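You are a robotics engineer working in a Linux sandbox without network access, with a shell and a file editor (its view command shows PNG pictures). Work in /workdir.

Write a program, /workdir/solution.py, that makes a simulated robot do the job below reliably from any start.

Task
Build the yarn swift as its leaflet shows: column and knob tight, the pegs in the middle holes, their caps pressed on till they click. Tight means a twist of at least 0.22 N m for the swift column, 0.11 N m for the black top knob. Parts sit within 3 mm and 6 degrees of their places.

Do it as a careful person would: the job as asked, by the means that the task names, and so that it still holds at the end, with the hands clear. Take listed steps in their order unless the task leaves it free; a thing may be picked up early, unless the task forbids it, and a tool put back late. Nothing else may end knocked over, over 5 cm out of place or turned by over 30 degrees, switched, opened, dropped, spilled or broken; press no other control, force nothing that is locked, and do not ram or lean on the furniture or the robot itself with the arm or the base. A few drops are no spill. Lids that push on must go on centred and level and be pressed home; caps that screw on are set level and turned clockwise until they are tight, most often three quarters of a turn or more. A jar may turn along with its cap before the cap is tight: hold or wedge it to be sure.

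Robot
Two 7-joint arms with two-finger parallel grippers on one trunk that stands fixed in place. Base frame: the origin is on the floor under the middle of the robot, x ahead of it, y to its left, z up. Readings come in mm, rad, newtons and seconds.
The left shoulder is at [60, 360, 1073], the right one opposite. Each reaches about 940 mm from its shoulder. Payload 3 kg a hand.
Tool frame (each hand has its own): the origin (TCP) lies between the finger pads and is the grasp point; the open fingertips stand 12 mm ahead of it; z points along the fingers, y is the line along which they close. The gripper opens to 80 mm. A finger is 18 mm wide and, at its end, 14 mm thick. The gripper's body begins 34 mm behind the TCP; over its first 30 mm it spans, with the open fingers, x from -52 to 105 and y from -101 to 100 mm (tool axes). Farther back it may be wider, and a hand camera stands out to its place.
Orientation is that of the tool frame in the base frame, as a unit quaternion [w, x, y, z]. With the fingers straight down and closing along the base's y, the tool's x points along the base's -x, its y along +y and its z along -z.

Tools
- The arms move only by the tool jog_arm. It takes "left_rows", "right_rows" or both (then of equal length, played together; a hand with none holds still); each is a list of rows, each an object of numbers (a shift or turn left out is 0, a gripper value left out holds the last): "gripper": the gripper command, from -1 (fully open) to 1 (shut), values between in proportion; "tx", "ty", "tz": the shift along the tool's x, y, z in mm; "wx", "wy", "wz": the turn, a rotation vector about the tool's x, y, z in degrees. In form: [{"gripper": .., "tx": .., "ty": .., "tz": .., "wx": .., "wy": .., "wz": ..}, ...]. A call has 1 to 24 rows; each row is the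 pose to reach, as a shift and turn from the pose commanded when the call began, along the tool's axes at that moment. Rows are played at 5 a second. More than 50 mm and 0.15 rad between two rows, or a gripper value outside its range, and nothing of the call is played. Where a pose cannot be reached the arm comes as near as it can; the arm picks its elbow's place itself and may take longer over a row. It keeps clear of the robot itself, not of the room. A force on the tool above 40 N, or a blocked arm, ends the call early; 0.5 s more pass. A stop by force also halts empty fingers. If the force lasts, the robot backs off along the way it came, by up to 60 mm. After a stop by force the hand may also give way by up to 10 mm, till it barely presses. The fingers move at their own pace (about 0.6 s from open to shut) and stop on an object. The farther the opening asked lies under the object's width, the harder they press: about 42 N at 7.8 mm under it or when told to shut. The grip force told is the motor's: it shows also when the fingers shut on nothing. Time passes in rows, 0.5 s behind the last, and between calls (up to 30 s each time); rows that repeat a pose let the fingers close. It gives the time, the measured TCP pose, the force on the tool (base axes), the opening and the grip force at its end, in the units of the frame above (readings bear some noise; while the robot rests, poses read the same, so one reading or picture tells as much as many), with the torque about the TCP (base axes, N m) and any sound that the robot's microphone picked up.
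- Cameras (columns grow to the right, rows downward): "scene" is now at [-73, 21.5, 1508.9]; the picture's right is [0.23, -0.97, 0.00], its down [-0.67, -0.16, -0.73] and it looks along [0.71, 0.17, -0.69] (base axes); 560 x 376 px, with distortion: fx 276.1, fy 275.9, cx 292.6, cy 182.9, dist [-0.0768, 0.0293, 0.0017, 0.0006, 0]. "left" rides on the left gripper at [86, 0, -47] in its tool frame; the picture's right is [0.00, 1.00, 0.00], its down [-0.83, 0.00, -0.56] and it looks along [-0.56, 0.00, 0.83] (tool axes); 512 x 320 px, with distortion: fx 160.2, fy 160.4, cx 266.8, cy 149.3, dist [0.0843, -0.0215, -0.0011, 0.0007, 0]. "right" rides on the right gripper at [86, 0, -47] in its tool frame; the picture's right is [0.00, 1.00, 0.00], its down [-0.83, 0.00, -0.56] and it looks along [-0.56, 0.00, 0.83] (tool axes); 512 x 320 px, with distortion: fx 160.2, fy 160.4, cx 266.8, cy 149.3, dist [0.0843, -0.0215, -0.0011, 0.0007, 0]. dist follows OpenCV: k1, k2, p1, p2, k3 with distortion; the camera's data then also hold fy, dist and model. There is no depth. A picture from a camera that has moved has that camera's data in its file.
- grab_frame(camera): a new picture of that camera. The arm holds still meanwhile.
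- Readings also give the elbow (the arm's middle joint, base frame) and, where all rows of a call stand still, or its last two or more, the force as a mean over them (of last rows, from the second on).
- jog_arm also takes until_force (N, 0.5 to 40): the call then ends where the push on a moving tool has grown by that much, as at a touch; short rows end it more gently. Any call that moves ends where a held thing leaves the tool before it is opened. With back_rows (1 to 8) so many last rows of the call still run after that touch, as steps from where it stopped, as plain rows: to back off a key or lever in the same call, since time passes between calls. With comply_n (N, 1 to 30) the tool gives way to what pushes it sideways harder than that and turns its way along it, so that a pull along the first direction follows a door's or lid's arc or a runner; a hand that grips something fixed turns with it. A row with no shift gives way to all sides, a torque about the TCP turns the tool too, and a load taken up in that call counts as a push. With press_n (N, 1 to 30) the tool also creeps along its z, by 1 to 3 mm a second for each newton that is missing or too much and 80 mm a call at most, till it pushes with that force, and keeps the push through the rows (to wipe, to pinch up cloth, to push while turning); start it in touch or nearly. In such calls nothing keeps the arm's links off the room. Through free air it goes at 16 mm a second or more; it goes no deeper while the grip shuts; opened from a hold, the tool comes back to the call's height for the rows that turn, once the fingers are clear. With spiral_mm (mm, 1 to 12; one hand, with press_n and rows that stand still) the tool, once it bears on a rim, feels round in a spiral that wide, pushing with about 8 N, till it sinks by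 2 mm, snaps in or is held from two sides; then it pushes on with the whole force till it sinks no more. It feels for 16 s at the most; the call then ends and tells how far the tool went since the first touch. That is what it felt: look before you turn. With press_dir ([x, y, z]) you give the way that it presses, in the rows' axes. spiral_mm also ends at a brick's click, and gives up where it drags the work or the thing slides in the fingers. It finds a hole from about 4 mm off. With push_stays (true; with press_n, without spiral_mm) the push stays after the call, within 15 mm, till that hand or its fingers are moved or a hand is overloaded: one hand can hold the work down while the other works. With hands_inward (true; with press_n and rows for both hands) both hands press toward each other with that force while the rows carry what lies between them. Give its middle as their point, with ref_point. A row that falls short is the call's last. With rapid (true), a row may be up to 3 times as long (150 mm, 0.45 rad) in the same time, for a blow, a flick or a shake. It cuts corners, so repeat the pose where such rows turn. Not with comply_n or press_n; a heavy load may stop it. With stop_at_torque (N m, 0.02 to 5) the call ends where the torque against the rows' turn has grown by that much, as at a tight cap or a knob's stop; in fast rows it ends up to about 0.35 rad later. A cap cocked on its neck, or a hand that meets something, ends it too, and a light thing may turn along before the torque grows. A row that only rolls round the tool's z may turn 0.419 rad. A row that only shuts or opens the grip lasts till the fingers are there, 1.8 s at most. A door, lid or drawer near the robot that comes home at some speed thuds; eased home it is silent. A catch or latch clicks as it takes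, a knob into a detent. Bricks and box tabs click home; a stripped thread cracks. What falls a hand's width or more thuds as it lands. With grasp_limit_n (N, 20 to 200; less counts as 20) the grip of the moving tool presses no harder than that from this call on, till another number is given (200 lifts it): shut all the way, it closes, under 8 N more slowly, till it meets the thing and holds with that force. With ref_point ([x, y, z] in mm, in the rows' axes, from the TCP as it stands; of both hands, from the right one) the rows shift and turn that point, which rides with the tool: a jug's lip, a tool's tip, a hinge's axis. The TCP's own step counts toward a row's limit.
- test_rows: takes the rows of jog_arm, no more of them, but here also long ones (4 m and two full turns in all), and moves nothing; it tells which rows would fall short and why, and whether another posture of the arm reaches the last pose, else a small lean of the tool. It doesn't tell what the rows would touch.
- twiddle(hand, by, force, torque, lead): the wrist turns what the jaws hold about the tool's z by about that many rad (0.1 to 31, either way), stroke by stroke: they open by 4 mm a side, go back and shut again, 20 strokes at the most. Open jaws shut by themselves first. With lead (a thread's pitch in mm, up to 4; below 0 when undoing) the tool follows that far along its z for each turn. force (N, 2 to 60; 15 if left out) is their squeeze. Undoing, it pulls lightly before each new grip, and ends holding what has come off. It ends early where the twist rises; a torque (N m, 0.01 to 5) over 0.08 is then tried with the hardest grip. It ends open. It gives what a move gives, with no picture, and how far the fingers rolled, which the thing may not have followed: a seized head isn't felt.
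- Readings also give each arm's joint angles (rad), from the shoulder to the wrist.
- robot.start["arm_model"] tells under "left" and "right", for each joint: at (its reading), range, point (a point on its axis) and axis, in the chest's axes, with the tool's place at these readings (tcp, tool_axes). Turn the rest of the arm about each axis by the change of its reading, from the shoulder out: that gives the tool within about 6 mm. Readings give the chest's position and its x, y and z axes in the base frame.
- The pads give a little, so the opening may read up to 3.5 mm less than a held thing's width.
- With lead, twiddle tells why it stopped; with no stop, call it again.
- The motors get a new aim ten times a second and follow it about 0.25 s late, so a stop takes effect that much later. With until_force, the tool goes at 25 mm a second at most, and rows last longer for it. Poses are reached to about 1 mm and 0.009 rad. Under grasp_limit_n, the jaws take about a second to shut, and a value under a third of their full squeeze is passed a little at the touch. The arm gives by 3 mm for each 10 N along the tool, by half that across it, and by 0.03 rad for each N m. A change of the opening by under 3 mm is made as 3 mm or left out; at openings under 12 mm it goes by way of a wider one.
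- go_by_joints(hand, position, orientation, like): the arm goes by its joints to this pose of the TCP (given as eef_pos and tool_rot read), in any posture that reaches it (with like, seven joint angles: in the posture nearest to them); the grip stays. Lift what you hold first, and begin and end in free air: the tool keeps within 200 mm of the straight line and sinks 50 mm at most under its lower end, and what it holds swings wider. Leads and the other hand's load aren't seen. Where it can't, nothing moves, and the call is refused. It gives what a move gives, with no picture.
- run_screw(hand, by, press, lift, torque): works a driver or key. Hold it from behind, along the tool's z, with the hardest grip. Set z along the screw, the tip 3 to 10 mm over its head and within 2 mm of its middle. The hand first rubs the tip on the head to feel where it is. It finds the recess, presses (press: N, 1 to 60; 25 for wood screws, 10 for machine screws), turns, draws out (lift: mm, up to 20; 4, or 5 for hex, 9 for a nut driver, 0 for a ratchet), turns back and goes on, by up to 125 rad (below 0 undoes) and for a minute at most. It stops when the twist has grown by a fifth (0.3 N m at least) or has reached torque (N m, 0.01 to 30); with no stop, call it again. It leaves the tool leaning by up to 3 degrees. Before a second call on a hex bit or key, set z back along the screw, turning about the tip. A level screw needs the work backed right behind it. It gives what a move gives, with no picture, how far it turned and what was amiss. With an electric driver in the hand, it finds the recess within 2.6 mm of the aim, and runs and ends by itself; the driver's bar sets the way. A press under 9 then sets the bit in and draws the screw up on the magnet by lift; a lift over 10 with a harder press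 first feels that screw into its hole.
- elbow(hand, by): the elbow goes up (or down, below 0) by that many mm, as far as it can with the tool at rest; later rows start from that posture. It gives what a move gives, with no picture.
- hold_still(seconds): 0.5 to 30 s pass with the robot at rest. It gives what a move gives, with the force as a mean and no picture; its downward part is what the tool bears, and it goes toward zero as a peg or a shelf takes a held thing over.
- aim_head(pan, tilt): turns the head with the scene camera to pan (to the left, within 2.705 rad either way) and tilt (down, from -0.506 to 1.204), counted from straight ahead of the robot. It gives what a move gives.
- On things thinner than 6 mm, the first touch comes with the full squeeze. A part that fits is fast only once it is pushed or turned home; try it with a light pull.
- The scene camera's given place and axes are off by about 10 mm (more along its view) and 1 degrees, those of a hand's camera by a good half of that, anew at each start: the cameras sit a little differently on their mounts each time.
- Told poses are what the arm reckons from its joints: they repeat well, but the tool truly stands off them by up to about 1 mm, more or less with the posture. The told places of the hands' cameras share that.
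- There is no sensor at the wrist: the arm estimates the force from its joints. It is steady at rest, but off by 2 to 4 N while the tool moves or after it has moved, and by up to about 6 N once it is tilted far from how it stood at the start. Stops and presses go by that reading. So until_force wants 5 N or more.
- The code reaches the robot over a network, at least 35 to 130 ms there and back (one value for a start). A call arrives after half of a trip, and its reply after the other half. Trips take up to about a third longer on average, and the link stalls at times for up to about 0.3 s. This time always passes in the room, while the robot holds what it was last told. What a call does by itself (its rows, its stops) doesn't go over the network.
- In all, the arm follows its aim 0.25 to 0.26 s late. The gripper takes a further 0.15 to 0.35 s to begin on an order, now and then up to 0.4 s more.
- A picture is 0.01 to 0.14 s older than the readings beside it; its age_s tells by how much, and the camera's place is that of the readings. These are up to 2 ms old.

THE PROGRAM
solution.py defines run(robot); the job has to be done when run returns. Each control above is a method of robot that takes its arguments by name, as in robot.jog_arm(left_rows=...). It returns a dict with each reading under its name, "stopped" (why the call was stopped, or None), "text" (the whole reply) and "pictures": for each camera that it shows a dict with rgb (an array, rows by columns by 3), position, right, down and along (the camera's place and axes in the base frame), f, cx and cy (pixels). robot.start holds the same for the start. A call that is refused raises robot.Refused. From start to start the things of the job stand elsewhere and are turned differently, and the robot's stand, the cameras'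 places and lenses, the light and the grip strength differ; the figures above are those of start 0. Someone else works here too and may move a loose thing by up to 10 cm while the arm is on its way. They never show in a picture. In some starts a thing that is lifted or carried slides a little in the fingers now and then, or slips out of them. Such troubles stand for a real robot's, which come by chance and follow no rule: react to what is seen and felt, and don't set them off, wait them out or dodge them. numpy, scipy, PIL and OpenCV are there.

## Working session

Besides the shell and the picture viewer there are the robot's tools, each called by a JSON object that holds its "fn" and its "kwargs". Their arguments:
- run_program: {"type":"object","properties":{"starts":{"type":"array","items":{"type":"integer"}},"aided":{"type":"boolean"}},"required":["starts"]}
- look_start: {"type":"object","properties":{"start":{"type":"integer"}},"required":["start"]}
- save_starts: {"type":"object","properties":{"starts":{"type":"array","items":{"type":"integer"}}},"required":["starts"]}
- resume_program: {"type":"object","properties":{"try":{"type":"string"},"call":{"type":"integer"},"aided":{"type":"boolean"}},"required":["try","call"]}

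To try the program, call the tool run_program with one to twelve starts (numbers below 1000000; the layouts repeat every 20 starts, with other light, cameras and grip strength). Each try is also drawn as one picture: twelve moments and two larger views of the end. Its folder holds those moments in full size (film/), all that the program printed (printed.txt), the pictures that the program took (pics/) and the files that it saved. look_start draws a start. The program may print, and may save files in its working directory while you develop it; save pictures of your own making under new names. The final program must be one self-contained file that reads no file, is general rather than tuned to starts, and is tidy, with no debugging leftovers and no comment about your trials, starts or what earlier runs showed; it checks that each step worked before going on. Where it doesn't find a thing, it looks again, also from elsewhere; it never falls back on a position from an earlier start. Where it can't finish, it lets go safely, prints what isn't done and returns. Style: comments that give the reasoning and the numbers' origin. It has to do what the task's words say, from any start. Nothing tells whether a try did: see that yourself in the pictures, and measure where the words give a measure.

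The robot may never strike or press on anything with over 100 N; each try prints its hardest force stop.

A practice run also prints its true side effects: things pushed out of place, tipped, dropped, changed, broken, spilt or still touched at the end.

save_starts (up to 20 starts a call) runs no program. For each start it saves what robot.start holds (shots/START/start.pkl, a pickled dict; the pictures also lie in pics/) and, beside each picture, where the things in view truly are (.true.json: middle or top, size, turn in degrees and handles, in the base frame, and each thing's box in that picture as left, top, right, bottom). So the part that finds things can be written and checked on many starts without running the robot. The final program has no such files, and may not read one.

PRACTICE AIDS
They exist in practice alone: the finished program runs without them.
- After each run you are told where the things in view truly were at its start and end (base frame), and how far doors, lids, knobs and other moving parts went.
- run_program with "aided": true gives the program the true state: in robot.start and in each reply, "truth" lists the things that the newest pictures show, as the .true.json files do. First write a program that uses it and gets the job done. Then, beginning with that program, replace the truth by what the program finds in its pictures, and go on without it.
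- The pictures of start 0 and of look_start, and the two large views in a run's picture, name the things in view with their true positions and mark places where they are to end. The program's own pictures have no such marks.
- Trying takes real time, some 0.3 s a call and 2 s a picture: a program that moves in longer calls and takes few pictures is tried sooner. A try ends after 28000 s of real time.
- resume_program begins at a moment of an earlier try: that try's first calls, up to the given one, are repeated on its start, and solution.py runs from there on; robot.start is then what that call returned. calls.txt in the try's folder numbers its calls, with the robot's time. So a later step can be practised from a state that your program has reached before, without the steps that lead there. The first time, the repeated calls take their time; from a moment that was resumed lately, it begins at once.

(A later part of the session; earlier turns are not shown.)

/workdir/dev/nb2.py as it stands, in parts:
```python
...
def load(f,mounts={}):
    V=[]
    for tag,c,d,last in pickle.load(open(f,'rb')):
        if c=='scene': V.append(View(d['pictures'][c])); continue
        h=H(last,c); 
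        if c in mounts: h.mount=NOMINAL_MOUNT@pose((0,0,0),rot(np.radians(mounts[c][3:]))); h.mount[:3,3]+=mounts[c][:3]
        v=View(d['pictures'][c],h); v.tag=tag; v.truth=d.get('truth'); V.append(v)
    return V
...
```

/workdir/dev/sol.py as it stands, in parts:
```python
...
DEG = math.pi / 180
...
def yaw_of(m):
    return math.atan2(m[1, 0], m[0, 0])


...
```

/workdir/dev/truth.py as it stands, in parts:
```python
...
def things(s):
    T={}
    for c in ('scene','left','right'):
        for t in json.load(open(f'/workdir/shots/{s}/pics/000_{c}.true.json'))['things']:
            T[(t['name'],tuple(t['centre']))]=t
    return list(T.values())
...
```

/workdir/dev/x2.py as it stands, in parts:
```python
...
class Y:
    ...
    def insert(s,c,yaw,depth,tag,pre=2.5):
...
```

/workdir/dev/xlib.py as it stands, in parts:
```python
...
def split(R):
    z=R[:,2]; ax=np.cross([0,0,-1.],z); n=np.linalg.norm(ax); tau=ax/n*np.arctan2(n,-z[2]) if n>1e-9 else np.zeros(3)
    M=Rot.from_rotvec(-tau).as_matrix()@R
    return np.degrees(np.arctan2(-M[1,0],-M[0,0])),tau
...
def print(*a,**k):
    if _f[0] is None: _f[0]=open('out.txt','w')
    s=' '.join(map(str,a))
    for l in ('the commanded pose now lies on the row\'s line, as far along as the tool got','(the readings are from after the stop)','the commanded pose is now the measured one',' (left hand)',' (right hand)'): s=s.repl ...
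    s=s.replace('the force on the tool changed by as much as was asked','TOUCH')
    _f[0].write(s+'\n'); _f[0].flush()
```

```bash
cd /workdir && cat dev/xlib.py dev/x2.py dev/build.sh dev/o.sh dev/mont.py dev/truth.py
```

```text
import numpy as np, pickle, os
from scipy.spatial.transform import Rotation as Rot
def q2R(q): return Rot.from_quat([q[1],q[2],q[3],q[0]]).as_matrix()
def R2q(R):
    q=Rot.from_matrix(R).as_quat(); return [float(q[3]),float(q[0]),float(q[1]),float(q[2])]
def Rz(a): return Rot.from_euler('z',a,degrees=True).as_matrix()
DOWN=np.diag([-1.,1,-1])
def ori(yaw=0,tilt=0,az=0):
    ax=np.array([np.sin(np.radians(az)),-np.cos(np.radians(az)),0])
    return Rot.from_rotvec(ax*np.radians(tilt)).as_matrix()@Rz(yaw)@DOWN
class X:
    def __init__(s,robot):
        s.r=robot; s.last=robot.start; s.log=[]
    def up(s,d):
        if 'left_eef_pos' in d: s.last=d
        return d
    def pose(s,h): return np.array(s.last[h+'_eef_pos'],float),q2R(s.last[h+'_tool_rot'])
    def move(s,h,p,R=None,g=None,step=45,**kw):
        for _ in range(4):
            p0,R0=s.pose(h)
            if R is None: R=R0
            t=R0.T@(np.array(p,float)-p0); w=Rot.from_matrix(R0.T@R).as_rotvec()
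            n=int(max(np.ceil(np.linalg.norm(t)/step),np.ceil(np.linalg.norm(w)/0.14),1))
            rows=[]
            for i in range(1,min(n,24)+1):
                f=i/n; r=dict(zip(('tx','ty','tz','wx','wy','wz'),map(float,[*(t*f),*np.degrees(w*f)])))
                if g is not None: r['gripper']=g
                rows.append(r)
            d=s.up(s.r.jog_arm(**{h+'_rows':rows},**kw))
            if n<=24 or d['stopped']: break
        return d
    def grip(s,h,g,**kw):
        return s.up(s.r.jog_arm(**{h+'_rows':[{'gripper':g}]},**kw))
    def pic(s,c,tag=''):
        d=s.r.grab_frame(camera=c)
        s.log.append((tag,c,{k:v for k,v in d.items()},{k:v for k,v in s.last.items() if k not in('pictures',)}))
        return d
    def save(s,n='log.pkl'): pickle.dump(s.log,open(n,'wb'))
SH={'left':np.array([60,360,1073.]),'right':np.array([60,-360,1073.])}
def split(R):
    z=R[:,2]; ax=np.cross([0,0,-1.],z); n=np.linalg.norm(ax); tau=ax/n*np.arctan2(n,-z[2]) if n>1e-9 else np.zeros(3)
    M=Rot.from_rotvec(-tau).as_matrix()@R
    return np.degrees(np.arctan2(-M[1,0],-M[0,0])),tau
def wind(h,p,yaw):
    az=np.degrees(np.arctan2(p[1]-SH[h][1],p[0]-60)); mid=az+(-45 if h=='left' else 45)
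    return mid+(yaw-mid+180)%360-180
def go(s,h,p,R=None,g=None,step=45,hold=0,**kw):
    p0,R0=s.pose(h); R=R0 if R is None else R; p=np.array(p,float)
    y0,t0=split(R0); y1,t1=split(R); y0=wind(h,p0,y0); y1=wind(h,p,y1)
    n=int(max(np.ceil(np.linalg.norm(p-p0)/step),np.ceil((abs(np.radians(y1-y0))+np.linalg.norm(t1-t0))/0.14),1))
    W=[(p0+(p-p0)*f,Rot.from_rotvec(t0+(t1-t0)*f).as_matrix()@Rz(y0+(y1-y0)*f)@DOWN) for f in np.arange(1,n+1)/n]; W+=[W[-1]]*hold
    for k in range(0,len(W),20):
        rows=[]
        for q,Q in W[k:k+20]:
            r=dict(zip(('tx','ty','tz','wx','wy','wz'),map(float,[*(R0.T@(q-p0)),*np.degrees(Rot.from_matrix(R0.T@Q).as_rotvec())])))
            if g is not None: r['gripper']=g
            rows.append(r)
        d=s.up(s.r.jog_arm(**{h+'_rows':rows},**kw)); p0,R0=s.pose(h)
        if d['stopped']: break
    return d
X.go=go
def say(s,h,tag,d=None):
    d=d or s.last; p,R=s.pose(h); y,t=split(R)
    known=('time_s','chest','head','left_','right_')
    extra=[l for l in d['text'].split('\n') if not l.startswith(known) and 'joints allow' not in l]
    print(f"[{s.r._n if hasattr(s.r,'_n') else ''}] {tag} t={d.get('time_s')} p={p} yaw={y:.2f} tau={np.degrees(t[:2]).round(2)} F={d.get(h+'_ft_force')} T={d.get(h+'_wrist_torque')} op={d.get(h+'_opening')} gf={d.get(h+'_grip_force')}",*extra)
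X.say=say
def gw(w): return float(1-w/40)
def tru(s,h,*names):
    d=s.pic(h,names[0] if names else '')
    for t in d.get('truth',[]):
        if any(n in t['name'] for n in names): print('    T',t['name'],t['centre'],t['yaw'],t['tilt'],t['foot_top_z'],{k:v for k,v in t.items() if k not in('name','centre','yaw','tilt','foot_top_z','size','box')} or '')
    return d.get('truth')
X.tru=tru
import builtins,re
_f=[None]
def print(*a,**k):
    if _f[0] is None: _f[0]=open('out.txt','w')
    s=' '.join(map(str,a))
    for l in ('the commanded pose now lies on the row\'s line, as far along as the tool got','(the readings are from after the stop)','the commanded pose is now the measured one',' (left hand)',' (right hand)'): s=s.replace(l,'')
    s=s.replace('the force on the tool changed by as much as was asked','TOUCH')
    _f[0].write(s+'\n'); _f[0].flush()
from xlib import *
from xlib import print
Z=np.array([0,0,1.])
class Y:
    def __init__(s,robot,h='left'):
        s.r=robot; s.x=X(robot); s.h=h; s.x.up(robot.hold_still(seconds=.5))
    def find(s,n,near=None):
        T=[t for t in s.x.pic(s.h,n)['truth'] if n in t['name']]
        if near is not None: T.sort(key=lambda t:np.linalg.norm(np.array(t['centre'][:2])-near[:2]))
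        if T: print('   T',T[0]['name'],T[0]['centre'],T[0]['yaw'],T[0]['tilt'],T[0]['foot_top_z']); return T[0]
    def up(s,z=930): s.x.go(s.h,s.x.pose(s.h)[0]*[1,1,0]+z*Z)
    def pick(s,p,yaw,w,z=930):
        x,h=s.x,s.h
        s.up(z); x.go(h,[p[0],p[1],z],ori(yaw),g=gw(w+14)); x.go(h,np.array(p)+25*Z); x.pic(h,'pre'); x.go(h,p,step=12,hold=1); x.grip(h,1); x.say(h,'grip'); s.up(z)
    def put(s,p,yaw,w):
        x,h=s.x,s.h
        x.go(h,[p[0],p[1],x.pose(h)[0][2]],ori(yaw)); x.go(h,np.array(p)+10*Z); x.go(h,p,step=4,hold=1); s.rel(w)
    def rows(s,P,**kw):
        p0,R0=s.x.pose(s.h)
        return s.x.up(s.r.jog_arm(**{s.h+'_rows':[dict(zip(('tx','ty','tz'),map(float,R0.T@q))) for q in P]},**kw))
    def insert(s,c,yaw,depth,tag,pre=2.5):
        x,h=s.x,s.h
        c=np.array(c,float); x.go(h,[c[0],c[1],x.pose(h)[0][2]],ori(yaw)); x.go(h,c+14*Z,hold=1); x.pic(h,'hover'); x.go(h,c+2*Z,step=6,hold=1); x.say(h,tag+' above')
        z0=x.pose(h)[0][2]; s.rows([-Z*k*(2+pre)/3 for k in(1,2,3,3)]); x.say(h,tag+' touch'); 
        for r in (1.0,1.7,2.5):
            if x.pose(h)[0][2]<z0-2-pre+0.9: break
            a=np.arange(1,11)*2*np.pi/8
            s.rows([r*np.array([np.cos(t),np.sin(t),0]) for t in a]+[0*Z,0*Z]); x.say(h,tag+' circle %.1f'%r)
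        n=int(np.ceil((depth-pre)/2.5))
        if n>0: s.rows([-Z*k*(depth-pre)/n for k in list(range(1,n+1))+[n]],until_force=12); x.say(h,tag+' down')
    def base(s): return np.array(s.find('column')['centre'][:2],float)
    def rel(s,w): s.x.grip(s.h,gw(w+10)); s.x.go(s.h,s.x.pose(s.h)[0]+30*Z)
cd /workdir; cat src/*.py > dev/sol.py
d=$(ls -d /workdir/runs/*/ | tail -1); echo $d; cut -c1-${1:-500} $d/out.txt | sed 's/stops so far: [0-9]*, the hardest at [0-9]* N//' | tr '\n' '~' | sed 's/~    T / | /g; s/studded swift foot/SF/g; s/swift column/COL/g; s/\.0\([], ]\)/\1/g' | tr '~' '\n'; cat $d/printed.txt | tail -8; tail -1 $d/calls.txt
import sys
from PIL import Image, ImageDraw
# mont.py out cols scale rot files...
out,cols,sc,rot=sys.argv[1],int(sys.argv[2]),float(sys.argv[3]),int(sys.argv[4])
ims=[]
for f in sys.argv[5:]:
    box=None
    if ':' in f: f,b=f.split(':'); box=tuple(map(int,b.split(',')))
    im=Image.open(f).convert('RGB')
    if box: im=im.crop(box)
    im=im.resize((int(im.width*sc),int(im.height*sc)),Image.BICUBIC)
    if rot: im=im.rotate(rot,expand=True)
    ImageDraw.Draw(im).text((2,2),f.split('/')[-1],fill=(255,255,0))
    ims.append(im)
w=max(i.width for i in ims);h=max(i.height for i in ims)
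W=Image.new('RGB',(w*cols,h*((len(ims)+cols-1)//cols)))
for k,i in enumerate(ims): W.paste(i,((k%cols)*w,(k//cols)*h))
W.save(out)
import json,pickle,numpy as np
def things(s):
    T={}
    for c in ('scene','left','right'):
        for t in json.load(open(f'/workdir/shots/{s}/pics/000_{c}.true.json'))['things']:
            T[(t['name'],tuple(t['centre']))]=t
    return list(T.values())
def start(s): return pickle.load(open(f'/workdir/shots/{s}/start.pkl','rb'))
```

```bash
cd /workdir && cat dev/v0.py dev/cal0.py dev/nb2.py dev/t_table.py dev/plan_all.py; cat solution.py
```

```text
import numpy as np, cv2, pickle
from scipy.spatial.transform import Rotation as Rot
from xlib import q2R
def rv(w): return Rot.from_rotvec(w).as_matrix()
def rz(a): c,s=np.cos(a),np.sin(a); return np.array([[c,-s,0],[s,c,0],[0,0,1.]])
a=np.radians(34.2)
MR=np.array([[0,1,0],[-np.cos(a),0,-np.sin(a)],[-np.sin(a),0,np.cos(a)]]).T
MP=np.array([85.9,0,-47.5])
class View:
    def __init__(s,pic,R,p,op=80):
        s.pic=pic; s.img=pic['rgb'].astype(np.float32); s.Rt=R; s.pt=p; s.op=op
        s.set(np.zeros(6))
    def set(s,m,d=np.zeros(3)):
        s.R=s.Rt@MR@rv(m[3:]); s.c=s.pt+s.Rt@(MP+m[:3])+d
    def proj(s,P):
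        q=(P-s.c)@s.R; z=np.maximum(q[...,2],1e-3); x=q[...,0]/z; y=q[...,1]/z
        k1,k2,p1,p2,k3=s.pic['dist']; r2=x*x+y*y; ok=(q[...,2]>10)&(r2<2.9); r2=np.minimum(r2,4)
        f=1+r2*(k1+r2*(k2+r2*k3))
        u=(x*f+2*p1*x*y+p2*(r2+2*x*x))*s.pic['f']+s.pic['cx']; v=(y*f+p1*(r2+2*y*y)+2*p2*x*y)*s.pic['fy']+s.pic['cy']
        h,w=s.img.shape[:2]
        return np.stack([u,v],-1),ok&(u>2)&(v>2)&(u<w-3)&(v<h-3)
    def samp(s,uv): return cv2.remap(s.img,uv[...,0].astype(np.float32),uv[...,1].astype(np.float32),cv2.INTER_CUBIC,borderMode=cv2.BORDER_REPLICATE)
    def plane(s,o,ex,ey,rx,ry,res):
        X,Y=np.meshgrid(np.arange(rx[0],rx[1],res),np.arange(ry[0],ry[1],res))
        uv,ok=s.proj(np.array(o)+X[...,None]*np.array(ex)+Y[...,None]*np.array(ey))
        return np.clip(s.samp(uv)*ok[...,None],0,255).astype(np.uint8)
def load(f):
    V=[]
    for tag,c,d,last in pickle.load(open(f,'rb')):
        if c=='scene': V.append(None); continue
        v=View(d['pictures'][c],q2R(last[c+'_tool_rot']),np.array(last[c+'_eef_pos']),last[c+'_opening']); v.tag=tag; v.hand=c; v.truth=d.get('truth'); V.append(v)
    return V
def bar_edges(L,W,H,gap):
    P=[];T=[];N1=[];N2=[]
    def add(a,b,n1,n2):
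        a=np.array(a,float);b=np.array(b,float);n=max(2,int(np.linalg.norm(b-a)/5))
        for f in (np.arange(n)+.5)/n: P.append(a+f*(b-a));T.append((b-a)/np.linalg.norm(b-a));N1.append(n1);N2.append(n2)
    for s in(1,-1):
        for t in(1,-1):
            add((s*gap,t*W/2,H),(s*L/2,t*W/2,H),(0,t,0),(0,0,1))
            add((s*gap,t*W/2,0),(s*L/2,t*W/2,0),(0,t,0),(0,0,-1))
            add((s*L/2,t*W/2,0),(s*L/2,t*W/2,H),(0,t,0),(s,0,0))
        add((s*L/2,-W/2,H),(s*L/2,W/2,H),(s,0,0),(0,0,1))
        add((s*L/2,-W/2,0),(s*L/2,W/2,0),(s,0,0),(0,0,-1))
    return [np.array(x,float) for x in(P,T,N1,N2)]
def finger_hidden(v,P):
    o=(v.c-v.pt)@v.Rt; Q=(P-v.pt)@v.Rt; d=Q-o; hid=np.zeros(len(P),bool); h=v.op/2
    for lo,hi in (((-12,h-4,-14),(12,h+18,15)),((-13,h,-40),(13,h+30,-10)),((-12,-h-18,-14),(12,-h+4,15)),((-13,-h-30,-40),(13,-h,-10)),((-35,-105,-100),(35,105,-31))):
        with np.errstate(all='ignore'):
            t0=(np.array(lo)-o)/d;t1=(np.array(hi)-o)/d
        a=np.minimum(t0,t1).max(1);b=np.maximum(t0,t1).min(1); hid|=(a<b)&(a<1)&(b>0)
    return hid
def measure(v,P,T,L):
    uv,ok=v.proj(P); t=v.proj(P+T*.5)[0]-uv; t/=np.linalg.norm(t,axis=1)[:,None]+1e-9; n=t[:,::-1]*[1,-1]
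    s=np.arange(-L-1,L+1.01,.25)
    pr=sum(v.samp(uv[:,None]+s[None,:,None]*n[:,None]+k*t[:,None]) for k in(-1,0,1))/3
    g=np.linalg.norm(pr[:,4:]-pr[:,:-4],axis=2); s=s[2:-2]
    w=g*np.exp(-.5*(s/(L*.8))**2); w[:,0]=w[:,-1]=0; pk=(g>=np.roll(g,1,1))&(g>=np.roll(g,-1,1)); k=np.clip((w*pk).argmax(1),1,len(s)-2); i=np.arange(len(P))
    a,b,c=g[i,k-1],g[i,k],g[i,k+1]; off=s[k]+.25*np.clip(.5*(a-c)/(a-2*b+c-1e-6),-1,1)
    return uv+off[:,None]*n,n,ok&(b>12)&(k>1)
from v0 import *
from scipy.optimize import least_squares
V=load('../runs/004_start6/log.pkl')
import sys
def calib(V,parts,usecam=False):
    if usecam:
        for v in V: v.pt=v.pic['position']-v.Rt@MP
    E=[bar_edges(*p[0]) for p in parts]
    x=np.r_[np.zeros(8),np.concatenate([[p[1],p[2],np.radians(p[3])] for p in parts]),np.zeros(3*len(V))]; x0=x.copy(); nb=8+3*len(parts)
    def world(x,k,P): q=x[8+3*k:11+3*k]; return P@rz(q[2]).T+[q[0],q[1],745+x[6]]
    for L in (8,5,3,2,2):
        obs=[]
        for j,v in enumerate(V):
            v.set(x[:6],x[nb+3*j:nb+3*j+3])
            for k,(P,T,N1,N2) in enumerate(E):
                R=rz(x[10+3*k]); Pw=world(x,k,P); d=v.c-Pw
                f1=((N1@R.T)*d).sum(1)>0; f2=((N2@R.T)*d).sum(1)>0
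                m=(f1!=f2)&~finger_hidden(v,Pw)&v.proj(Pw)[1]
                if m.sum()<3: continue
                q,n,ok=measure(v,Pw[m],T[m]@R.T,L)
                sg=np.sign(((v.proj(Pw[m]+(N1+N2)[m]@R.T*.3)[0]-v.proj(Pw[m])[0])*n).sum(1))
                obs.append((j,k,P[m][ok],q[ok],(n*sg[:,None])[ok]))
        def res(x,raw=False):
            r=[]
            for j,k,P,q,n in obs:
                v=V[j]; v.set(x[:6],x[nb+3*j:nb+3*j+3]); r.append(((v.proj(world(x,k,P))[0]-q)*n).sum(1)+x[7])
            r=np.concatenate(r)
            if raw: return r
            c=L/5
            return np.r_[np.sign(r)*c*np.sqrt(np.log1p((r/c)**2)),x[nb:]*(3 if L>2 else .7)]
        x=least_squares(res,x,x_scale=np.r_[1,1,1,.01,.01,.01,1,1,np.tile([1,1,.01],len(parts)),np.ones(3*len(V))],max_nfev=8).x
        r=res(x,True); print(L,len(r),np.median(abs(r)).round(3),x[:3].round(2),np.degrees(x[3:6]).round(2),x[6:8].round(2))
    print((x-x0)[8:nb].reshape(-1,3)*[1,1,57.3]); D=x[nb:].reshape(-1,3); print(D.std(0)); 
    for j,v in enumerate(V): v.set(x[:6],D[j])
    return x,D
if __name__=='__main__':
    parts=[((240,36,22,19),621,244,-112),((320,26,20,14),665,400,0),((320,26,20,14),648,452,-4),((240,36,22,19),651,46,2)]
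    np.set_printoptions(precision=2,suppress=True)
    x,D=calib(V[:27],parts)
    for v,d in zip(V,D): print(v.tag,v.pt,d)
    xr,Dr=calib(V[27:],[parts[0],parts[3]])
    pickle.dump((V,x,xr),open('cal6.pkl','wb'))
from t_table import *
import pickle
def load(f,mounts={}):
    V=[]
    for tag,c,d,last in pickle.load(open(f,'rb')):
        if c=='scene': V.append(View(d['pictures'][c])); continue
        h=H(last,c); 
        if c in mounts: h.mount=NOMINAL_MOUNT@pose((0,0,0),rot(np.radians(mounts[c][3:]))); h.mount[:3,3]+=mounts[c][:3]
        v=View(d['pictures'][c],h); v.tag=tag; v.truth=d.get('truth'); V.append(v)
    return V
if __name__=='__main__':
    V=load('../runs/016_start6/log.pkl',{'left':np.array([4.7,1.5,-7,.35,.33,-.11])})
    F=flat(466,-124)
    T=[]
    for v in V[3:]:
        im=cv2.resize(v.rgb.astype(np.uint8),None,fx=2,fy=2,interpolation=cv2.INTER_CUBIC)
        def line(P,c):
            uv,ok=v.project(apply(F,P)); 
            for p in uv[ok]: cv2.circle(im,tuple(((p+.5)*2-.5).round().astype(int).tolist()),0,c,1)
        a=np.linspace(0,6.28,60)
        for X,Y,r0,r1,h in((109,721,24,12,102),(196,712,22,12,120),(278,712,15,10,100)):
            for r,z in((r0,0),(r1,h)): line(np.c_[X+r*np.cos(a),Y+r*np.sin(a),z+0*a],(255,0,255))
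        t=np.linspace(0,1,200)[:,None]
        for p,q in(((0,670,0),(500,670,0)),((0,0,0),(0,670,0)),((371,139,0),(371,561,0)),((371,561,0),(445,561,299)),((500,0,0),(500,670,0)),((312,735,0),(312,1100,0)),((312,735,0),(386,735,299))): line(np.array(p)*(1-t)+np.array(q)*t,(0,255,255))
        T.append(im[::-1,::-1])
    cv2.imwrite('../view/b.png',np.vstack([np.hstack(T[:2]),np.hstack(T[2:4])])[...,::-1])
import sys,time
from truth import *
from sol import *
class H:
    def __init__(s,d,h):
        q=d[h+'_tool_rot']; s.pose=pose(d[h+'_eef_pos'],Rotation.from_quat([*q[1:],q[0]]).as_matrix()); s.opening=d[h+'_opening']; s.mount=NOMINAL_MOUNT.copy(); s.name=h
def startviews(s):
    d=start(s); return [View(d['pictures']['scene'])]+[View(d['pictures'][h],H(d,h)) for h in HANDS]
if __name__=='__main__':
  for s in range(int(sys.argv[1]),int(sys.argv[2])):
    t=time.time(); c=bench_candidates(startviews(s))
    print(s,' | '.join('%.2f (%.0f,%.0f,%.1f)'%(k,*f[:2,3],yaw_of(f)/DEG) for k,f in c),'%.1fs'%(time.time()-t))
from truth import *
import cv2,pickle
C=pickle.load(open('corners.pkl','rb'))
sc=.42; W,Hh=int(900*sc),int(640*sc)
im=np.full((Hh*5,W*4,3),255,np.uint8)
col={'studded':(0,100,255),'cross':(0,160,255),'white':(200,200,200),'brass':(0,180,200),'pale':(150,220,230),'dark':(20,40,90),'skein':(100,170,200),'swift':(30,30,140),'black':(0,0,0),'green':(0,170,0)}
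for s in range(20):
    F=C[s]; Fi=np.linalg.inv(F); ox,oy=(s%4)*W,(s//4)*Hh
    def px(p,world=True):
        q=(Fi@[p[0],p[1],745,1])[:2] if world else p
        return (int(ox+(780-q[1])*sc),int(oy+(530-q[0])*sc))
    cv2.rectangle(im,px((0,0),0),px((500,670),0),(120,120,120),1); cv2.line(im,px((371,139),0),px((371,561),0),(255,0,0),2)
    for y,c in((360,(0,0,255)),(-360,(255,0,255))):
        for a in np.arange(-1.5,1.5,.01):
            p=px((60+780*np.cos(a),y+780*np.sin(a)))
            if ox<=p[0]<ox+W and oy<=p[1]<oy+Hh: cv2.circle(im,p,0,c,1)
    for t in things(s)+things(s+20):
        a=np.radians(t['yaw']); e=np.array([np.cos(a),np.sin(a)]); f=np.array([-e[1],e[0]]); c=np.array(t['centre'][:2]); L,w=t['size'][:2]
        k=col[t['name'].split()[0]]
        if L>100: cv2.fillPoly(im,[np.array([px(c+e*L/2*i+f*w/2*j) for i,j in((1,1),(1,-1),(-1,-1),(-1,1))])],k)
        else: cv2.circle(im,px(c),int(L/2*sc+.5),k,-1)
    cv2.putText(im,str(s),(ox+4,oy+18),0,.6,(0,0,0),2)
cv2.imwrite('../view/a.png',im)
import sys,os,time,pickle
sys.path.insert(0,'/workdir/dev')
from sol import *
from xlib import print
def run(robot):
    s=int(os.getcwd().split('start')[-1]); F=pickle.load(open('/workdir/dev/corners.pkl','rb'))[s%20]; fy=yaw_of(F)
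    log=[]; t0=time.time()
    class R:
        start=robot.start; last=robot.start
        def __getattr__(s,n):
            def f(**k):
                d=getattr(robot,n)(**k)
                if n=='grab_frame': log.append(('',k['camera'],dict(d),{a:b for a,b in R.last.items() if a!='pictures'}))
                else: R.last=d
                return d
            return f
    r=R(); H={n:Hand(r,n) for n in HANDS}; L,Rt=H['left'],H['right']
    log.append(('start','scene',dict(robot.start),None))
    print('begin',time.time(),robot.start['left_eef_pos'],robot.start['right_eef_pos'])
    def park(h): h.move(tool_pose((350,470*h.side,1040),0))
    def at(h,X,Y,z,yaw,tilt=0):
        p=apply(F,(X,Y,z))
        for k in range(30):
            g=tool_pose(p,yaw,tilt)
            if h.reaches(g,25,-1): break
            p=p-10*heading(h.bearing(p))
        if not h.reaches(g,25): print('skip',X,Y,yaw); return
        try: h.move(g)
        except Trouble as e: print(e)
        w,e,b,q=h.posture(h.pose); print(h.name,X,Y,z,'q6 %.2f q7 %.2f'%(b,q+ROLL_MIDDLE),R.last[h.name+'_joint angles'],(e-h.elbow).round(),'err %.1f'%h.error(g)); h.look()
    park(Rt)
    for h,spots,cal in((L,((90,500,250),(110,270,250),(230,420,200)),(160,430)),(Rt,((90,150,250),(110,330,250),(260,90,200)),(150,200))):
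        for X,Y,z in spots: at(h,X,Y,z,fy)
        az=h.bearing(apply(F,(*cal,0)))
        for a in (90,0,-90,-180): at(h,*cal,135,az+h.side*a*DEG)
        h.move(raised(h.aim,110)); 
        if h is Rt:
            p=h.aim.copy(); far=tool_pose((700,-360,1000),0); h.move(tool_pose((400,-300,1040),0))
            h.roll(2.0);print(h.text[:100],yaw_and_lean(h.pose)); h.roll(1.0); print(h.text,yaw_and_lean(h.pose)); h.roll(-1.0); print(yaw_and_lean(h.pose)); h.aim=h.pose.copy()
        park(h)
    h.grip(0); print('grip',R.last['right_grip_force']); L.grip(0); print(R.last['left_grip_force'])
    r.grab_frame(camera='scene')
    pickle.dump(log,open('log.pkl','wb')); print('end',time.time(),time.time()-t0,R.last['time_s'])
```

View /workdir/start0/pics/000_scene.png

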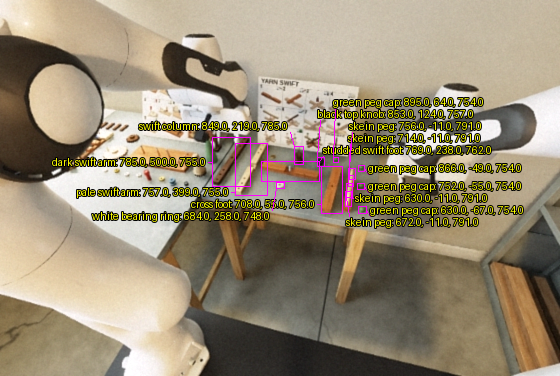

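```bash
cd /workdir/dev && bash build.sh && python plan_all.py && ls ../runs/023_start100/pics | head -40; python - <<'E'
import json
d=json.load(open('/workdir/shots/0/pics/000_scene.true.json'))
for t in d['things']: print(t)
print([k for k in d])
E
```

```text
000_left.json
000_left.png
000_right.json
000_right.png
000_scene.json
000_scene.png
003_left.json
003_left.png
006_left.json
006_left.png
008_left.json
008_left.png
011_left.json
011_left.png
013_left.json
013_left.png
016_left.json
016_left.png
018_left.json
018_left.png
025_right.json
025_right.png
027_right.json
027_right.png
029_right.json
029_right.png
032_right.json
032_right.png
034_right.json
034_right.png
037_right.json
037_right.png
039_right.json
039_right.png
052_scene.json
052_scene.png
{'name': 'studded swift foot', 'centre': [769.0, 238.0, 762.0], 'size': [240.0, 36.0, 34.0], 'yaw': -93.0, 'tilt': 0, 'foot_top_z': [745.0, 779.0], 'box': [261, 161, 319, 181]}
{'name': 'cross foot', 'centre': [708.0, 55.0, 756.0], 'size': [240.0, 36.0, 22.0], 'yaw': -3.0, 'tilt': 0, 'foot_top_z': [745.0, 767.0], 'box': [321, 166, 342, 213]}
{'name': 'white bearing ring', 'centre': [684.0, 258.0, 748.0], 'size': [32.0, 30.0, 6.0], 'yaw': 171.0, 'tilt': 0, 'foot_top_z': [745.0, 751.0], 'box': [276, 182, 284, 188]}
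{'name': 'brass washer', 'centre': [853.0, 336.0, 747.0], 'size': [24.0, 23.0, 4.0], 'yaw': -160.0, 'tilt': 0, 'foot_top_z': [745.0, 749.0]}
{'name': 'pale swift arm', 'centre': [757.0, 399.0, 755.0], 'size': [320.0, 26.0, 20.0], 'yaw': -1.0, 'tilt': 0, 'foot_top_z': [745.0, 765.0], 'box': [235, 143, 267, 195]}
{'name': 'dark swift arm', 'centre': [785.0, 500.0, 755.0], 'size': [320.0, 26.0, 20.0], 'yaw': -2.0, 'tilt': 0, 'foot_top_z': [745.0, 765.0], 'box': [212, 137, 250, 186]}
{'name': 'skein peg', 'centre': [630.0, -11.0, 791.0], 'size': [14.0, 14.0, 80.0], 'yaw': -90.0, 'tilt': 0, 'foot_top_z': [751.0, 831.0], 'box': [345, 191, 351, 206]}
{'name': 'skein peg', 'centre': [672.0, -11.0, 791.0], 'size': [14.0, 14.0, 80.0], 'yaw': -90.0, 'tilt': 0, 'foot_top_z': [751.0, 831.0], 'box': [346, 183, 352, 197]}
{'name': 'skein peg', 'centre': [714.0, -11.0, 791.0], 'size': [14.0, 14.0, 80.0], 'yaw': -90.0, 'tilt': 0, 'foot_top_z': [751.0, 831.0], 'box': [348, 175, 353, 186]}
{'name': 'skein peg', 'centre': [756.0, -11.0, 791.0], 'size': [14.0, 14.0, 80.0], 'yaw': -90.0, 'tilt': 0, 'foot_top_z': [751.0, 831.0], 'box': [349, 168, 355, 179]}
{'name': 'swift column', 'centre': [849.0, 219.0, 785.0], 'size': [34.0, 34.0, 80.0], 'yaw': -177.0, 'tilt': 0, 'foot_top_z': [745.0, 825.0], 'box': [294, 146, 303, 164]}
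{'name': 'black top knob', 'centre': [853.0, 124.0, 757.0], 'size': [32.0, 32.0, 25.0], 'yaw': 175.0, 'tilt': 0, 'foot_top_z': [745.0, 770.0], 'box': [317, 157, 324, 166]}
{'name': 'green peg cap', 'centre': [630.0, -67.0, 754.0], 'size': [24.0, 24.0, 18.0], 'yaw': -38.0, 'tilt': 0, 'foot_top_z': [745.0, 763.0], 'box': [358, 206, 366, 213]}
{'name': 'green peg cap', 'centre': [752.0, -55.0, 754.0], 'size': [24.0, 24.0, 18.0], 'yaw': -97.0, 'tilt': 0, 'foot_top_z': [745.0, 763.0], 'box': [357, 183, 364, 189]}
{'name': 'green peg cap', 'centre': [866.0, -49.0, 754.0], 'size': [24.0, 24.0, 18.0], 'yaw': -98.0, 'tilt': 0, 'foot_top_z': [745.0, 763.0], 'box': [358, 165, 364, 171]}
{'name': 'green peg cap', 'centre': [895.0, 64.0, 754.0], 'size': [24.0, 24.0, 18.0], 'yaw': 88.0, 'tilt': 0, 'foot_top_z': [745.0, 763.0], 'box': [333, 157, 338, 162]}
['time_s', 'things']
```

View /workdir/view/a.png

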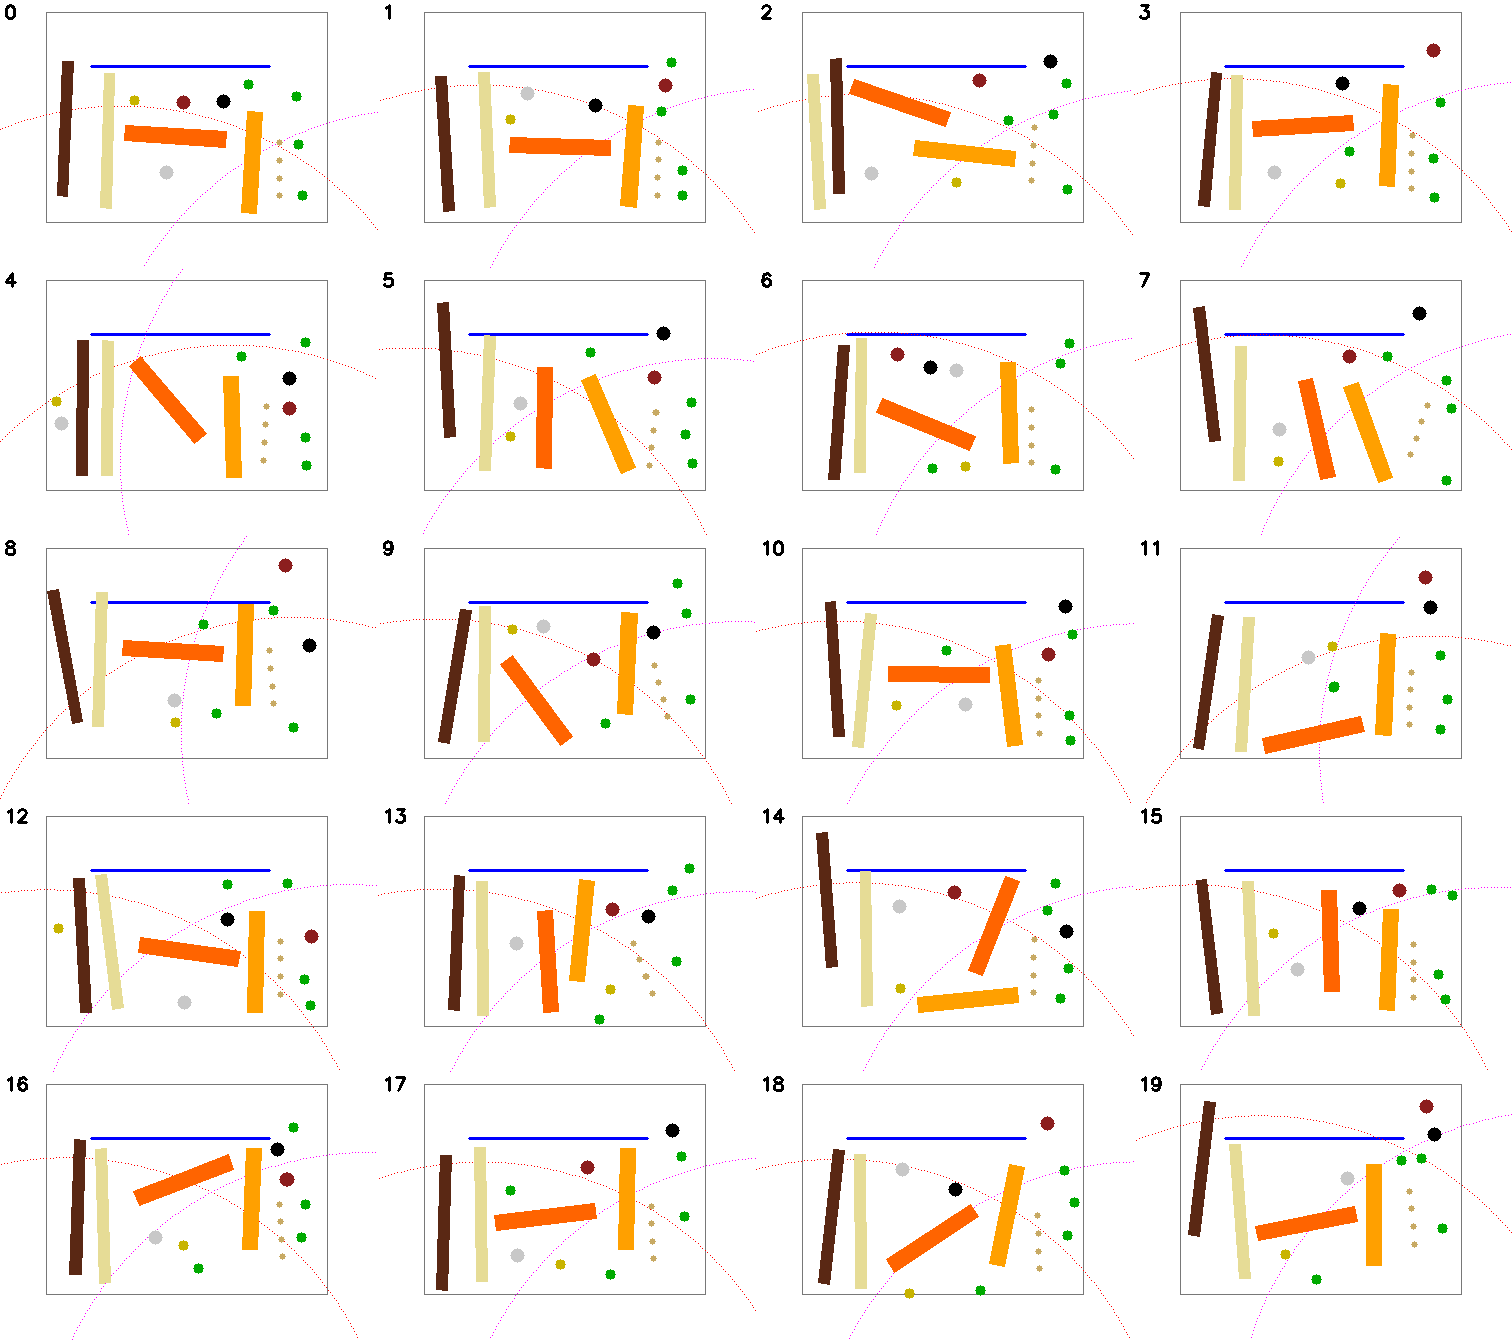

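```bash
cd /workdir && python dev/mont.py view/b.png 3 1.0 180 runs/023_start100/pics/0{03,06,08,11,13,16,25,27,29,32,34,37}_*.png
```

```text
(no output)
```

View /workdir/view/b.png

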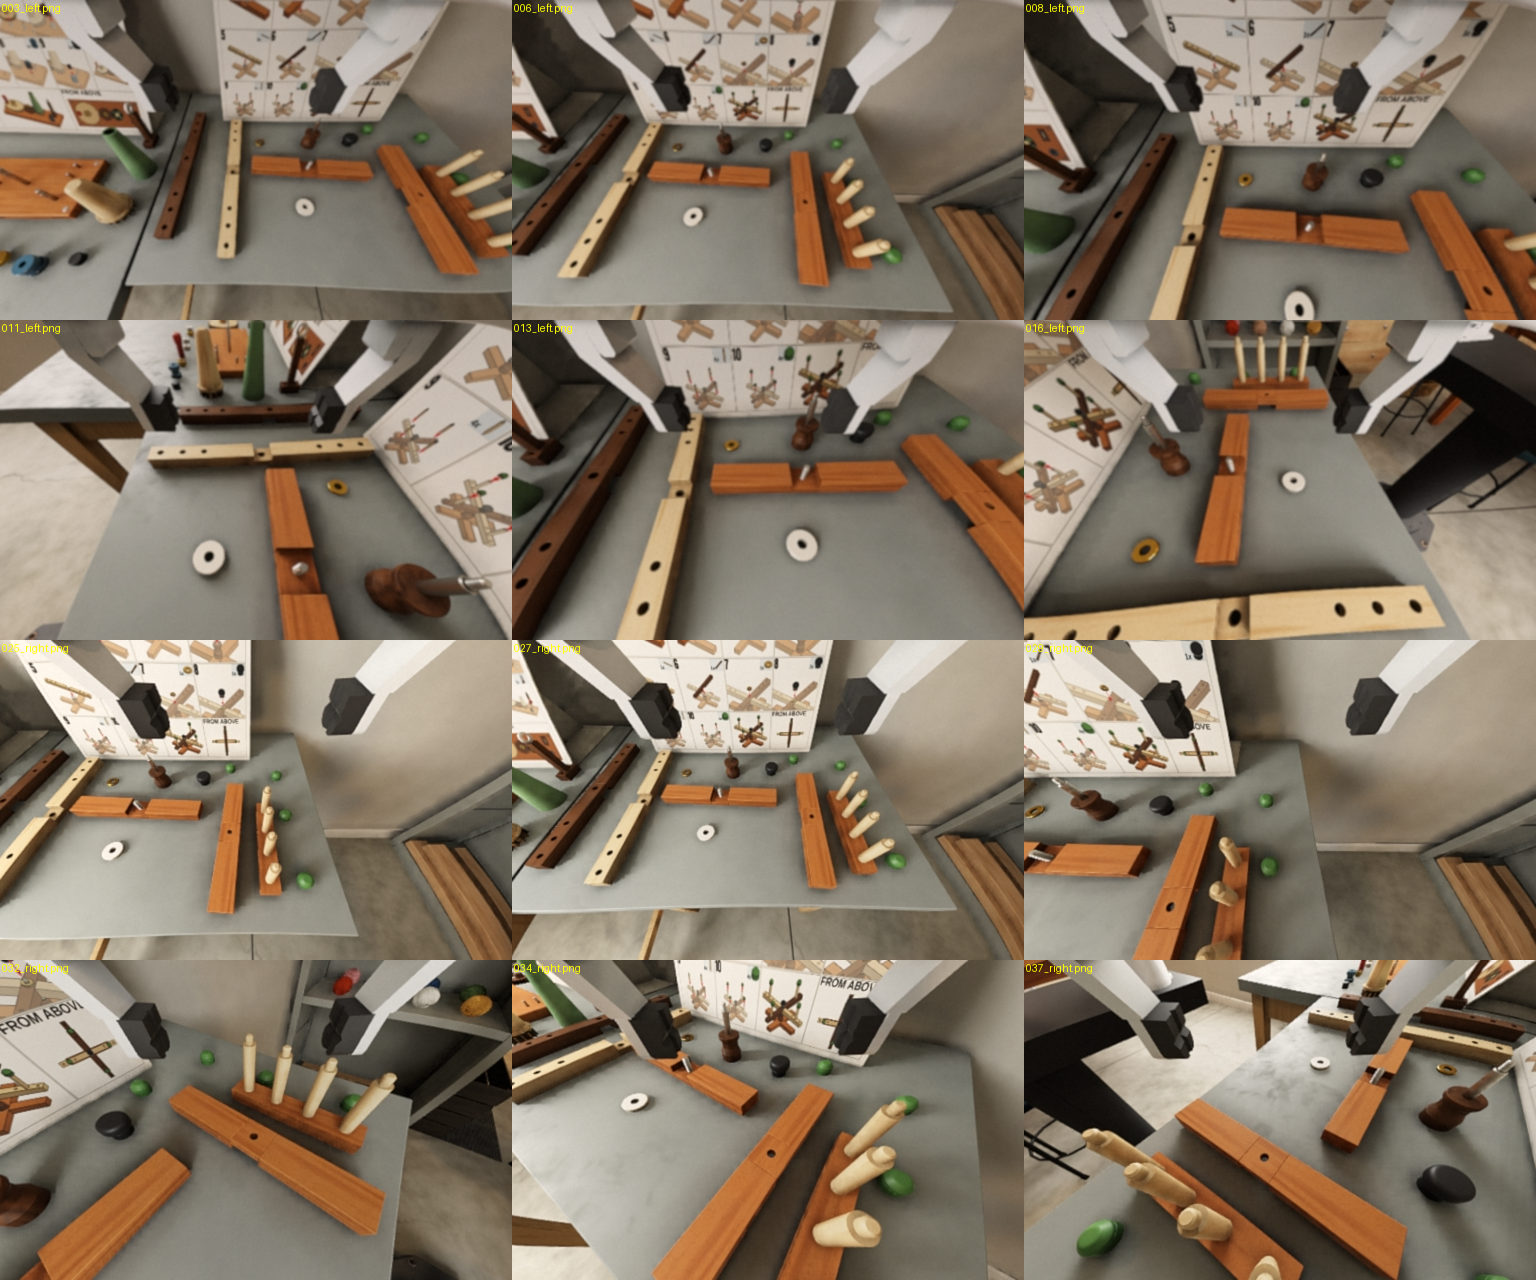

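```bash
cd /workdir/dev && cat > /tmp/r.py <<'E'
import sys; sys.path.insert(0,'/workdir/dev')
from truth import *
from sol import *
C=pickle.load(open('/workdir/dev/corners.pkl','rb'))
for s in range(20):
    T={}
    for t in things(s)+things(s+20):
        k=(t['name'],round(t['centre'][0]/8),round(t['centre'][1]/8))
        if not any(n==t['name'] and np.hypot(*(np.array(u['centre'][:2])-t['centre'][:2]))<8 for (n,_,_),u in T.items()): T[k]=t
    out={}
    for t in T.values():
        c=t['centre']; dl=np.hypot(c[0]-60,c[1]-360); dr=np.hypot(c[0]-60,c[1]+360)
        out.setdefault(t['name'].split()[0][:5],[]).append('%d/%d'%(dl,dr))
    print(s,'yaw %.0f'%(yaw_of(C[s])/DEG),' '.join(k+':'+','.join(v) for k,v in out.items()))
E
python /tmp/r.py
```

```text
0 yaw 0 studd:719/927 cross:716/769 white:632/878 brass:793/1055 pale:698/1030 dark:738/1124 skein:680/668,715/704,751/741,788/778 swift:801/978 black:827/929 green:712/640,806/756,903/863,885/936
1 yaw 0 studd:662/831 cross:709/713 white:769/978 brass:702/957 pale:650/963 dark:646/1032 skein:668/603,701/640,735/677,770/715 swift:895/833 black:779/862 green:707/575,749/629,836/779,950/882
2 yaw -1 studd:764/979 cross:683/788 white:590/908 brass:610/748 pale:676/1059 dark:706/1043 skein:699/646,735/682,772/718,809/755 swift:857/914 black:966/887 green:736/588,861/767,938/826,796/797
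3 yaw 0 studd:687/874 cross:742/740 white:564/840 brass:587/712 pale:628/956 dark:638/1008 skein:668/603,701/640,735/677,770/715 swift:970/887 black:809/901 green:665/758,687/559,756/645,874/764
4 yaw -44 studd:667/682 cross:585/519 white:719/924 brass:769/942 pale:696/821 dark:724/879 skein:511/439,554/439,595/443,637/451 swift:643/397 black:714/425 green:524/337,586/344,804/440,753/549
5 yaw 2 studd:691/754 cross:762/672 white:697/814 brass:616/764 pale:674/861 dark:732/984 skein:757/548,789/586,822/625,856/665 swift:916/747 black:1013/847 green:841/533,869/602,932/677,880/846
6 yaw 0 studd:572/824 cross:669/717 white:715/872 brass:508/688 pale:606/971 dark:595/1002 skein:597/589,631/623,666/658,701/694 swift:727/990 black:709/917 green:475/744,623/543,831/764,884/802
7 yaw -1 studd:571/802 cross:602/711 white:557/870 brass:479/825 pale:595/967 dark:699/1086 skein:606/606,646/629,687/656,728/683 swift:756/880 black:912/888 green:616/505,752/650,787/832,802/716
8 yaw -44 studd:756/823 cross:700/656 white:647/800 brass:598/794 pale:820/989 dark:875/1071 skein:576/565,618/574,661/588,702/603 swift:904/664 black:714/519 green:581/698,518/514,791/772,797/630
9 yaw 0 studd:631/762 cross:812/730 white:804/898 brass:776/932 pale:658/892 dark:645/938 skein:776/580,798/622,821/663,847/706 swift:778/772 black:909/780 green:666/624,842/605,1036/882,991/808
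10 yaw 0 studd:695/815 cross:727/683 white:655/718 brass:596/824 pale:641/920 dark:665/989 skein:702/572,732/610,764/649,797/689 swift:861/739 black:978/839 green:744/528,782/586,933/771,755/852
11 yaw -44 studd:613/795 cross:674/642 white:786/837 brass:792/790 pale:799/971 dark:855/1057 skein:571/570,613/574,655/582,696/592 swift:919/670 black:847/620 green:559/493,630/492,699/761,733/541
12 yaw -1 studd:718/728 cross:786/636 white:606/634 brass:688/965 pale:673/860 dark:653/898 skein:770/543,799/584,829/625,861/665 swift:919/662 black:828/754 green:806/500,835/563,902/831,981/797
13 yaw 0 studd:659/770 cross:759/787 white:675/849 brass:676/632 pale:645/894 dark:652/947 skein:733/580,752/623,773/665,796/707 swift:836/799 black:870/756 green:602/586,828/634,1019/845,952/801
14 yaw 0 studd:752/787 cross:566/680 white:730/955 brass:539/815 pale:647/955 dark:743/1086 skein:668/603,701/640,735/677,770/715 swift:790/904 black:832/705 green:699/562,765/620,912/822,845/766
15 yaw 0 studd:724/760 cross:762/658 white:629/749 brass:692/854 pale:643/861 dark:633/933 skein:733/553,764/593,795/633,827/673 swift:910/805 black:825/797 green:787/527,815/589,957/790,976/768
16 yaw -1 studd:779/838 cross:813/723 white:627/767 brass:635/710 pale:647/891 dark:662/948 skein:749/569,779/609,810/649,842/690 swift:899/742 black:945/816 green:605/644,814/598,878/672,1010/858
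17 yaw -1 studd:667/853 cross:773/775 white:565/837 brass:568/746 pale:655/965 dark:641/1021 skein:685/619,718/657,752/695,787/733 swift:808/887 black:969/884 green:597/647,811/681,715/955,925/816
18 yaw 0 studd:633/775 cross:760/724 white:772/949 brass:491/720 pale:633/921 dark:643/981 skein:706/577,736/616,768/655,801/695 swift:999/898 black:761/839 green:577/606,810/627,926/780,881/701
19 yaw -1 studd:534/795 cross:608/696 white:663/803 brass:453/792 pale:554/939 dark:668/1072 skein:600/580,631/616,663/654,697/691 swift:894/853 black:844/784 green:412/697,669/574,751/764,778/745
```

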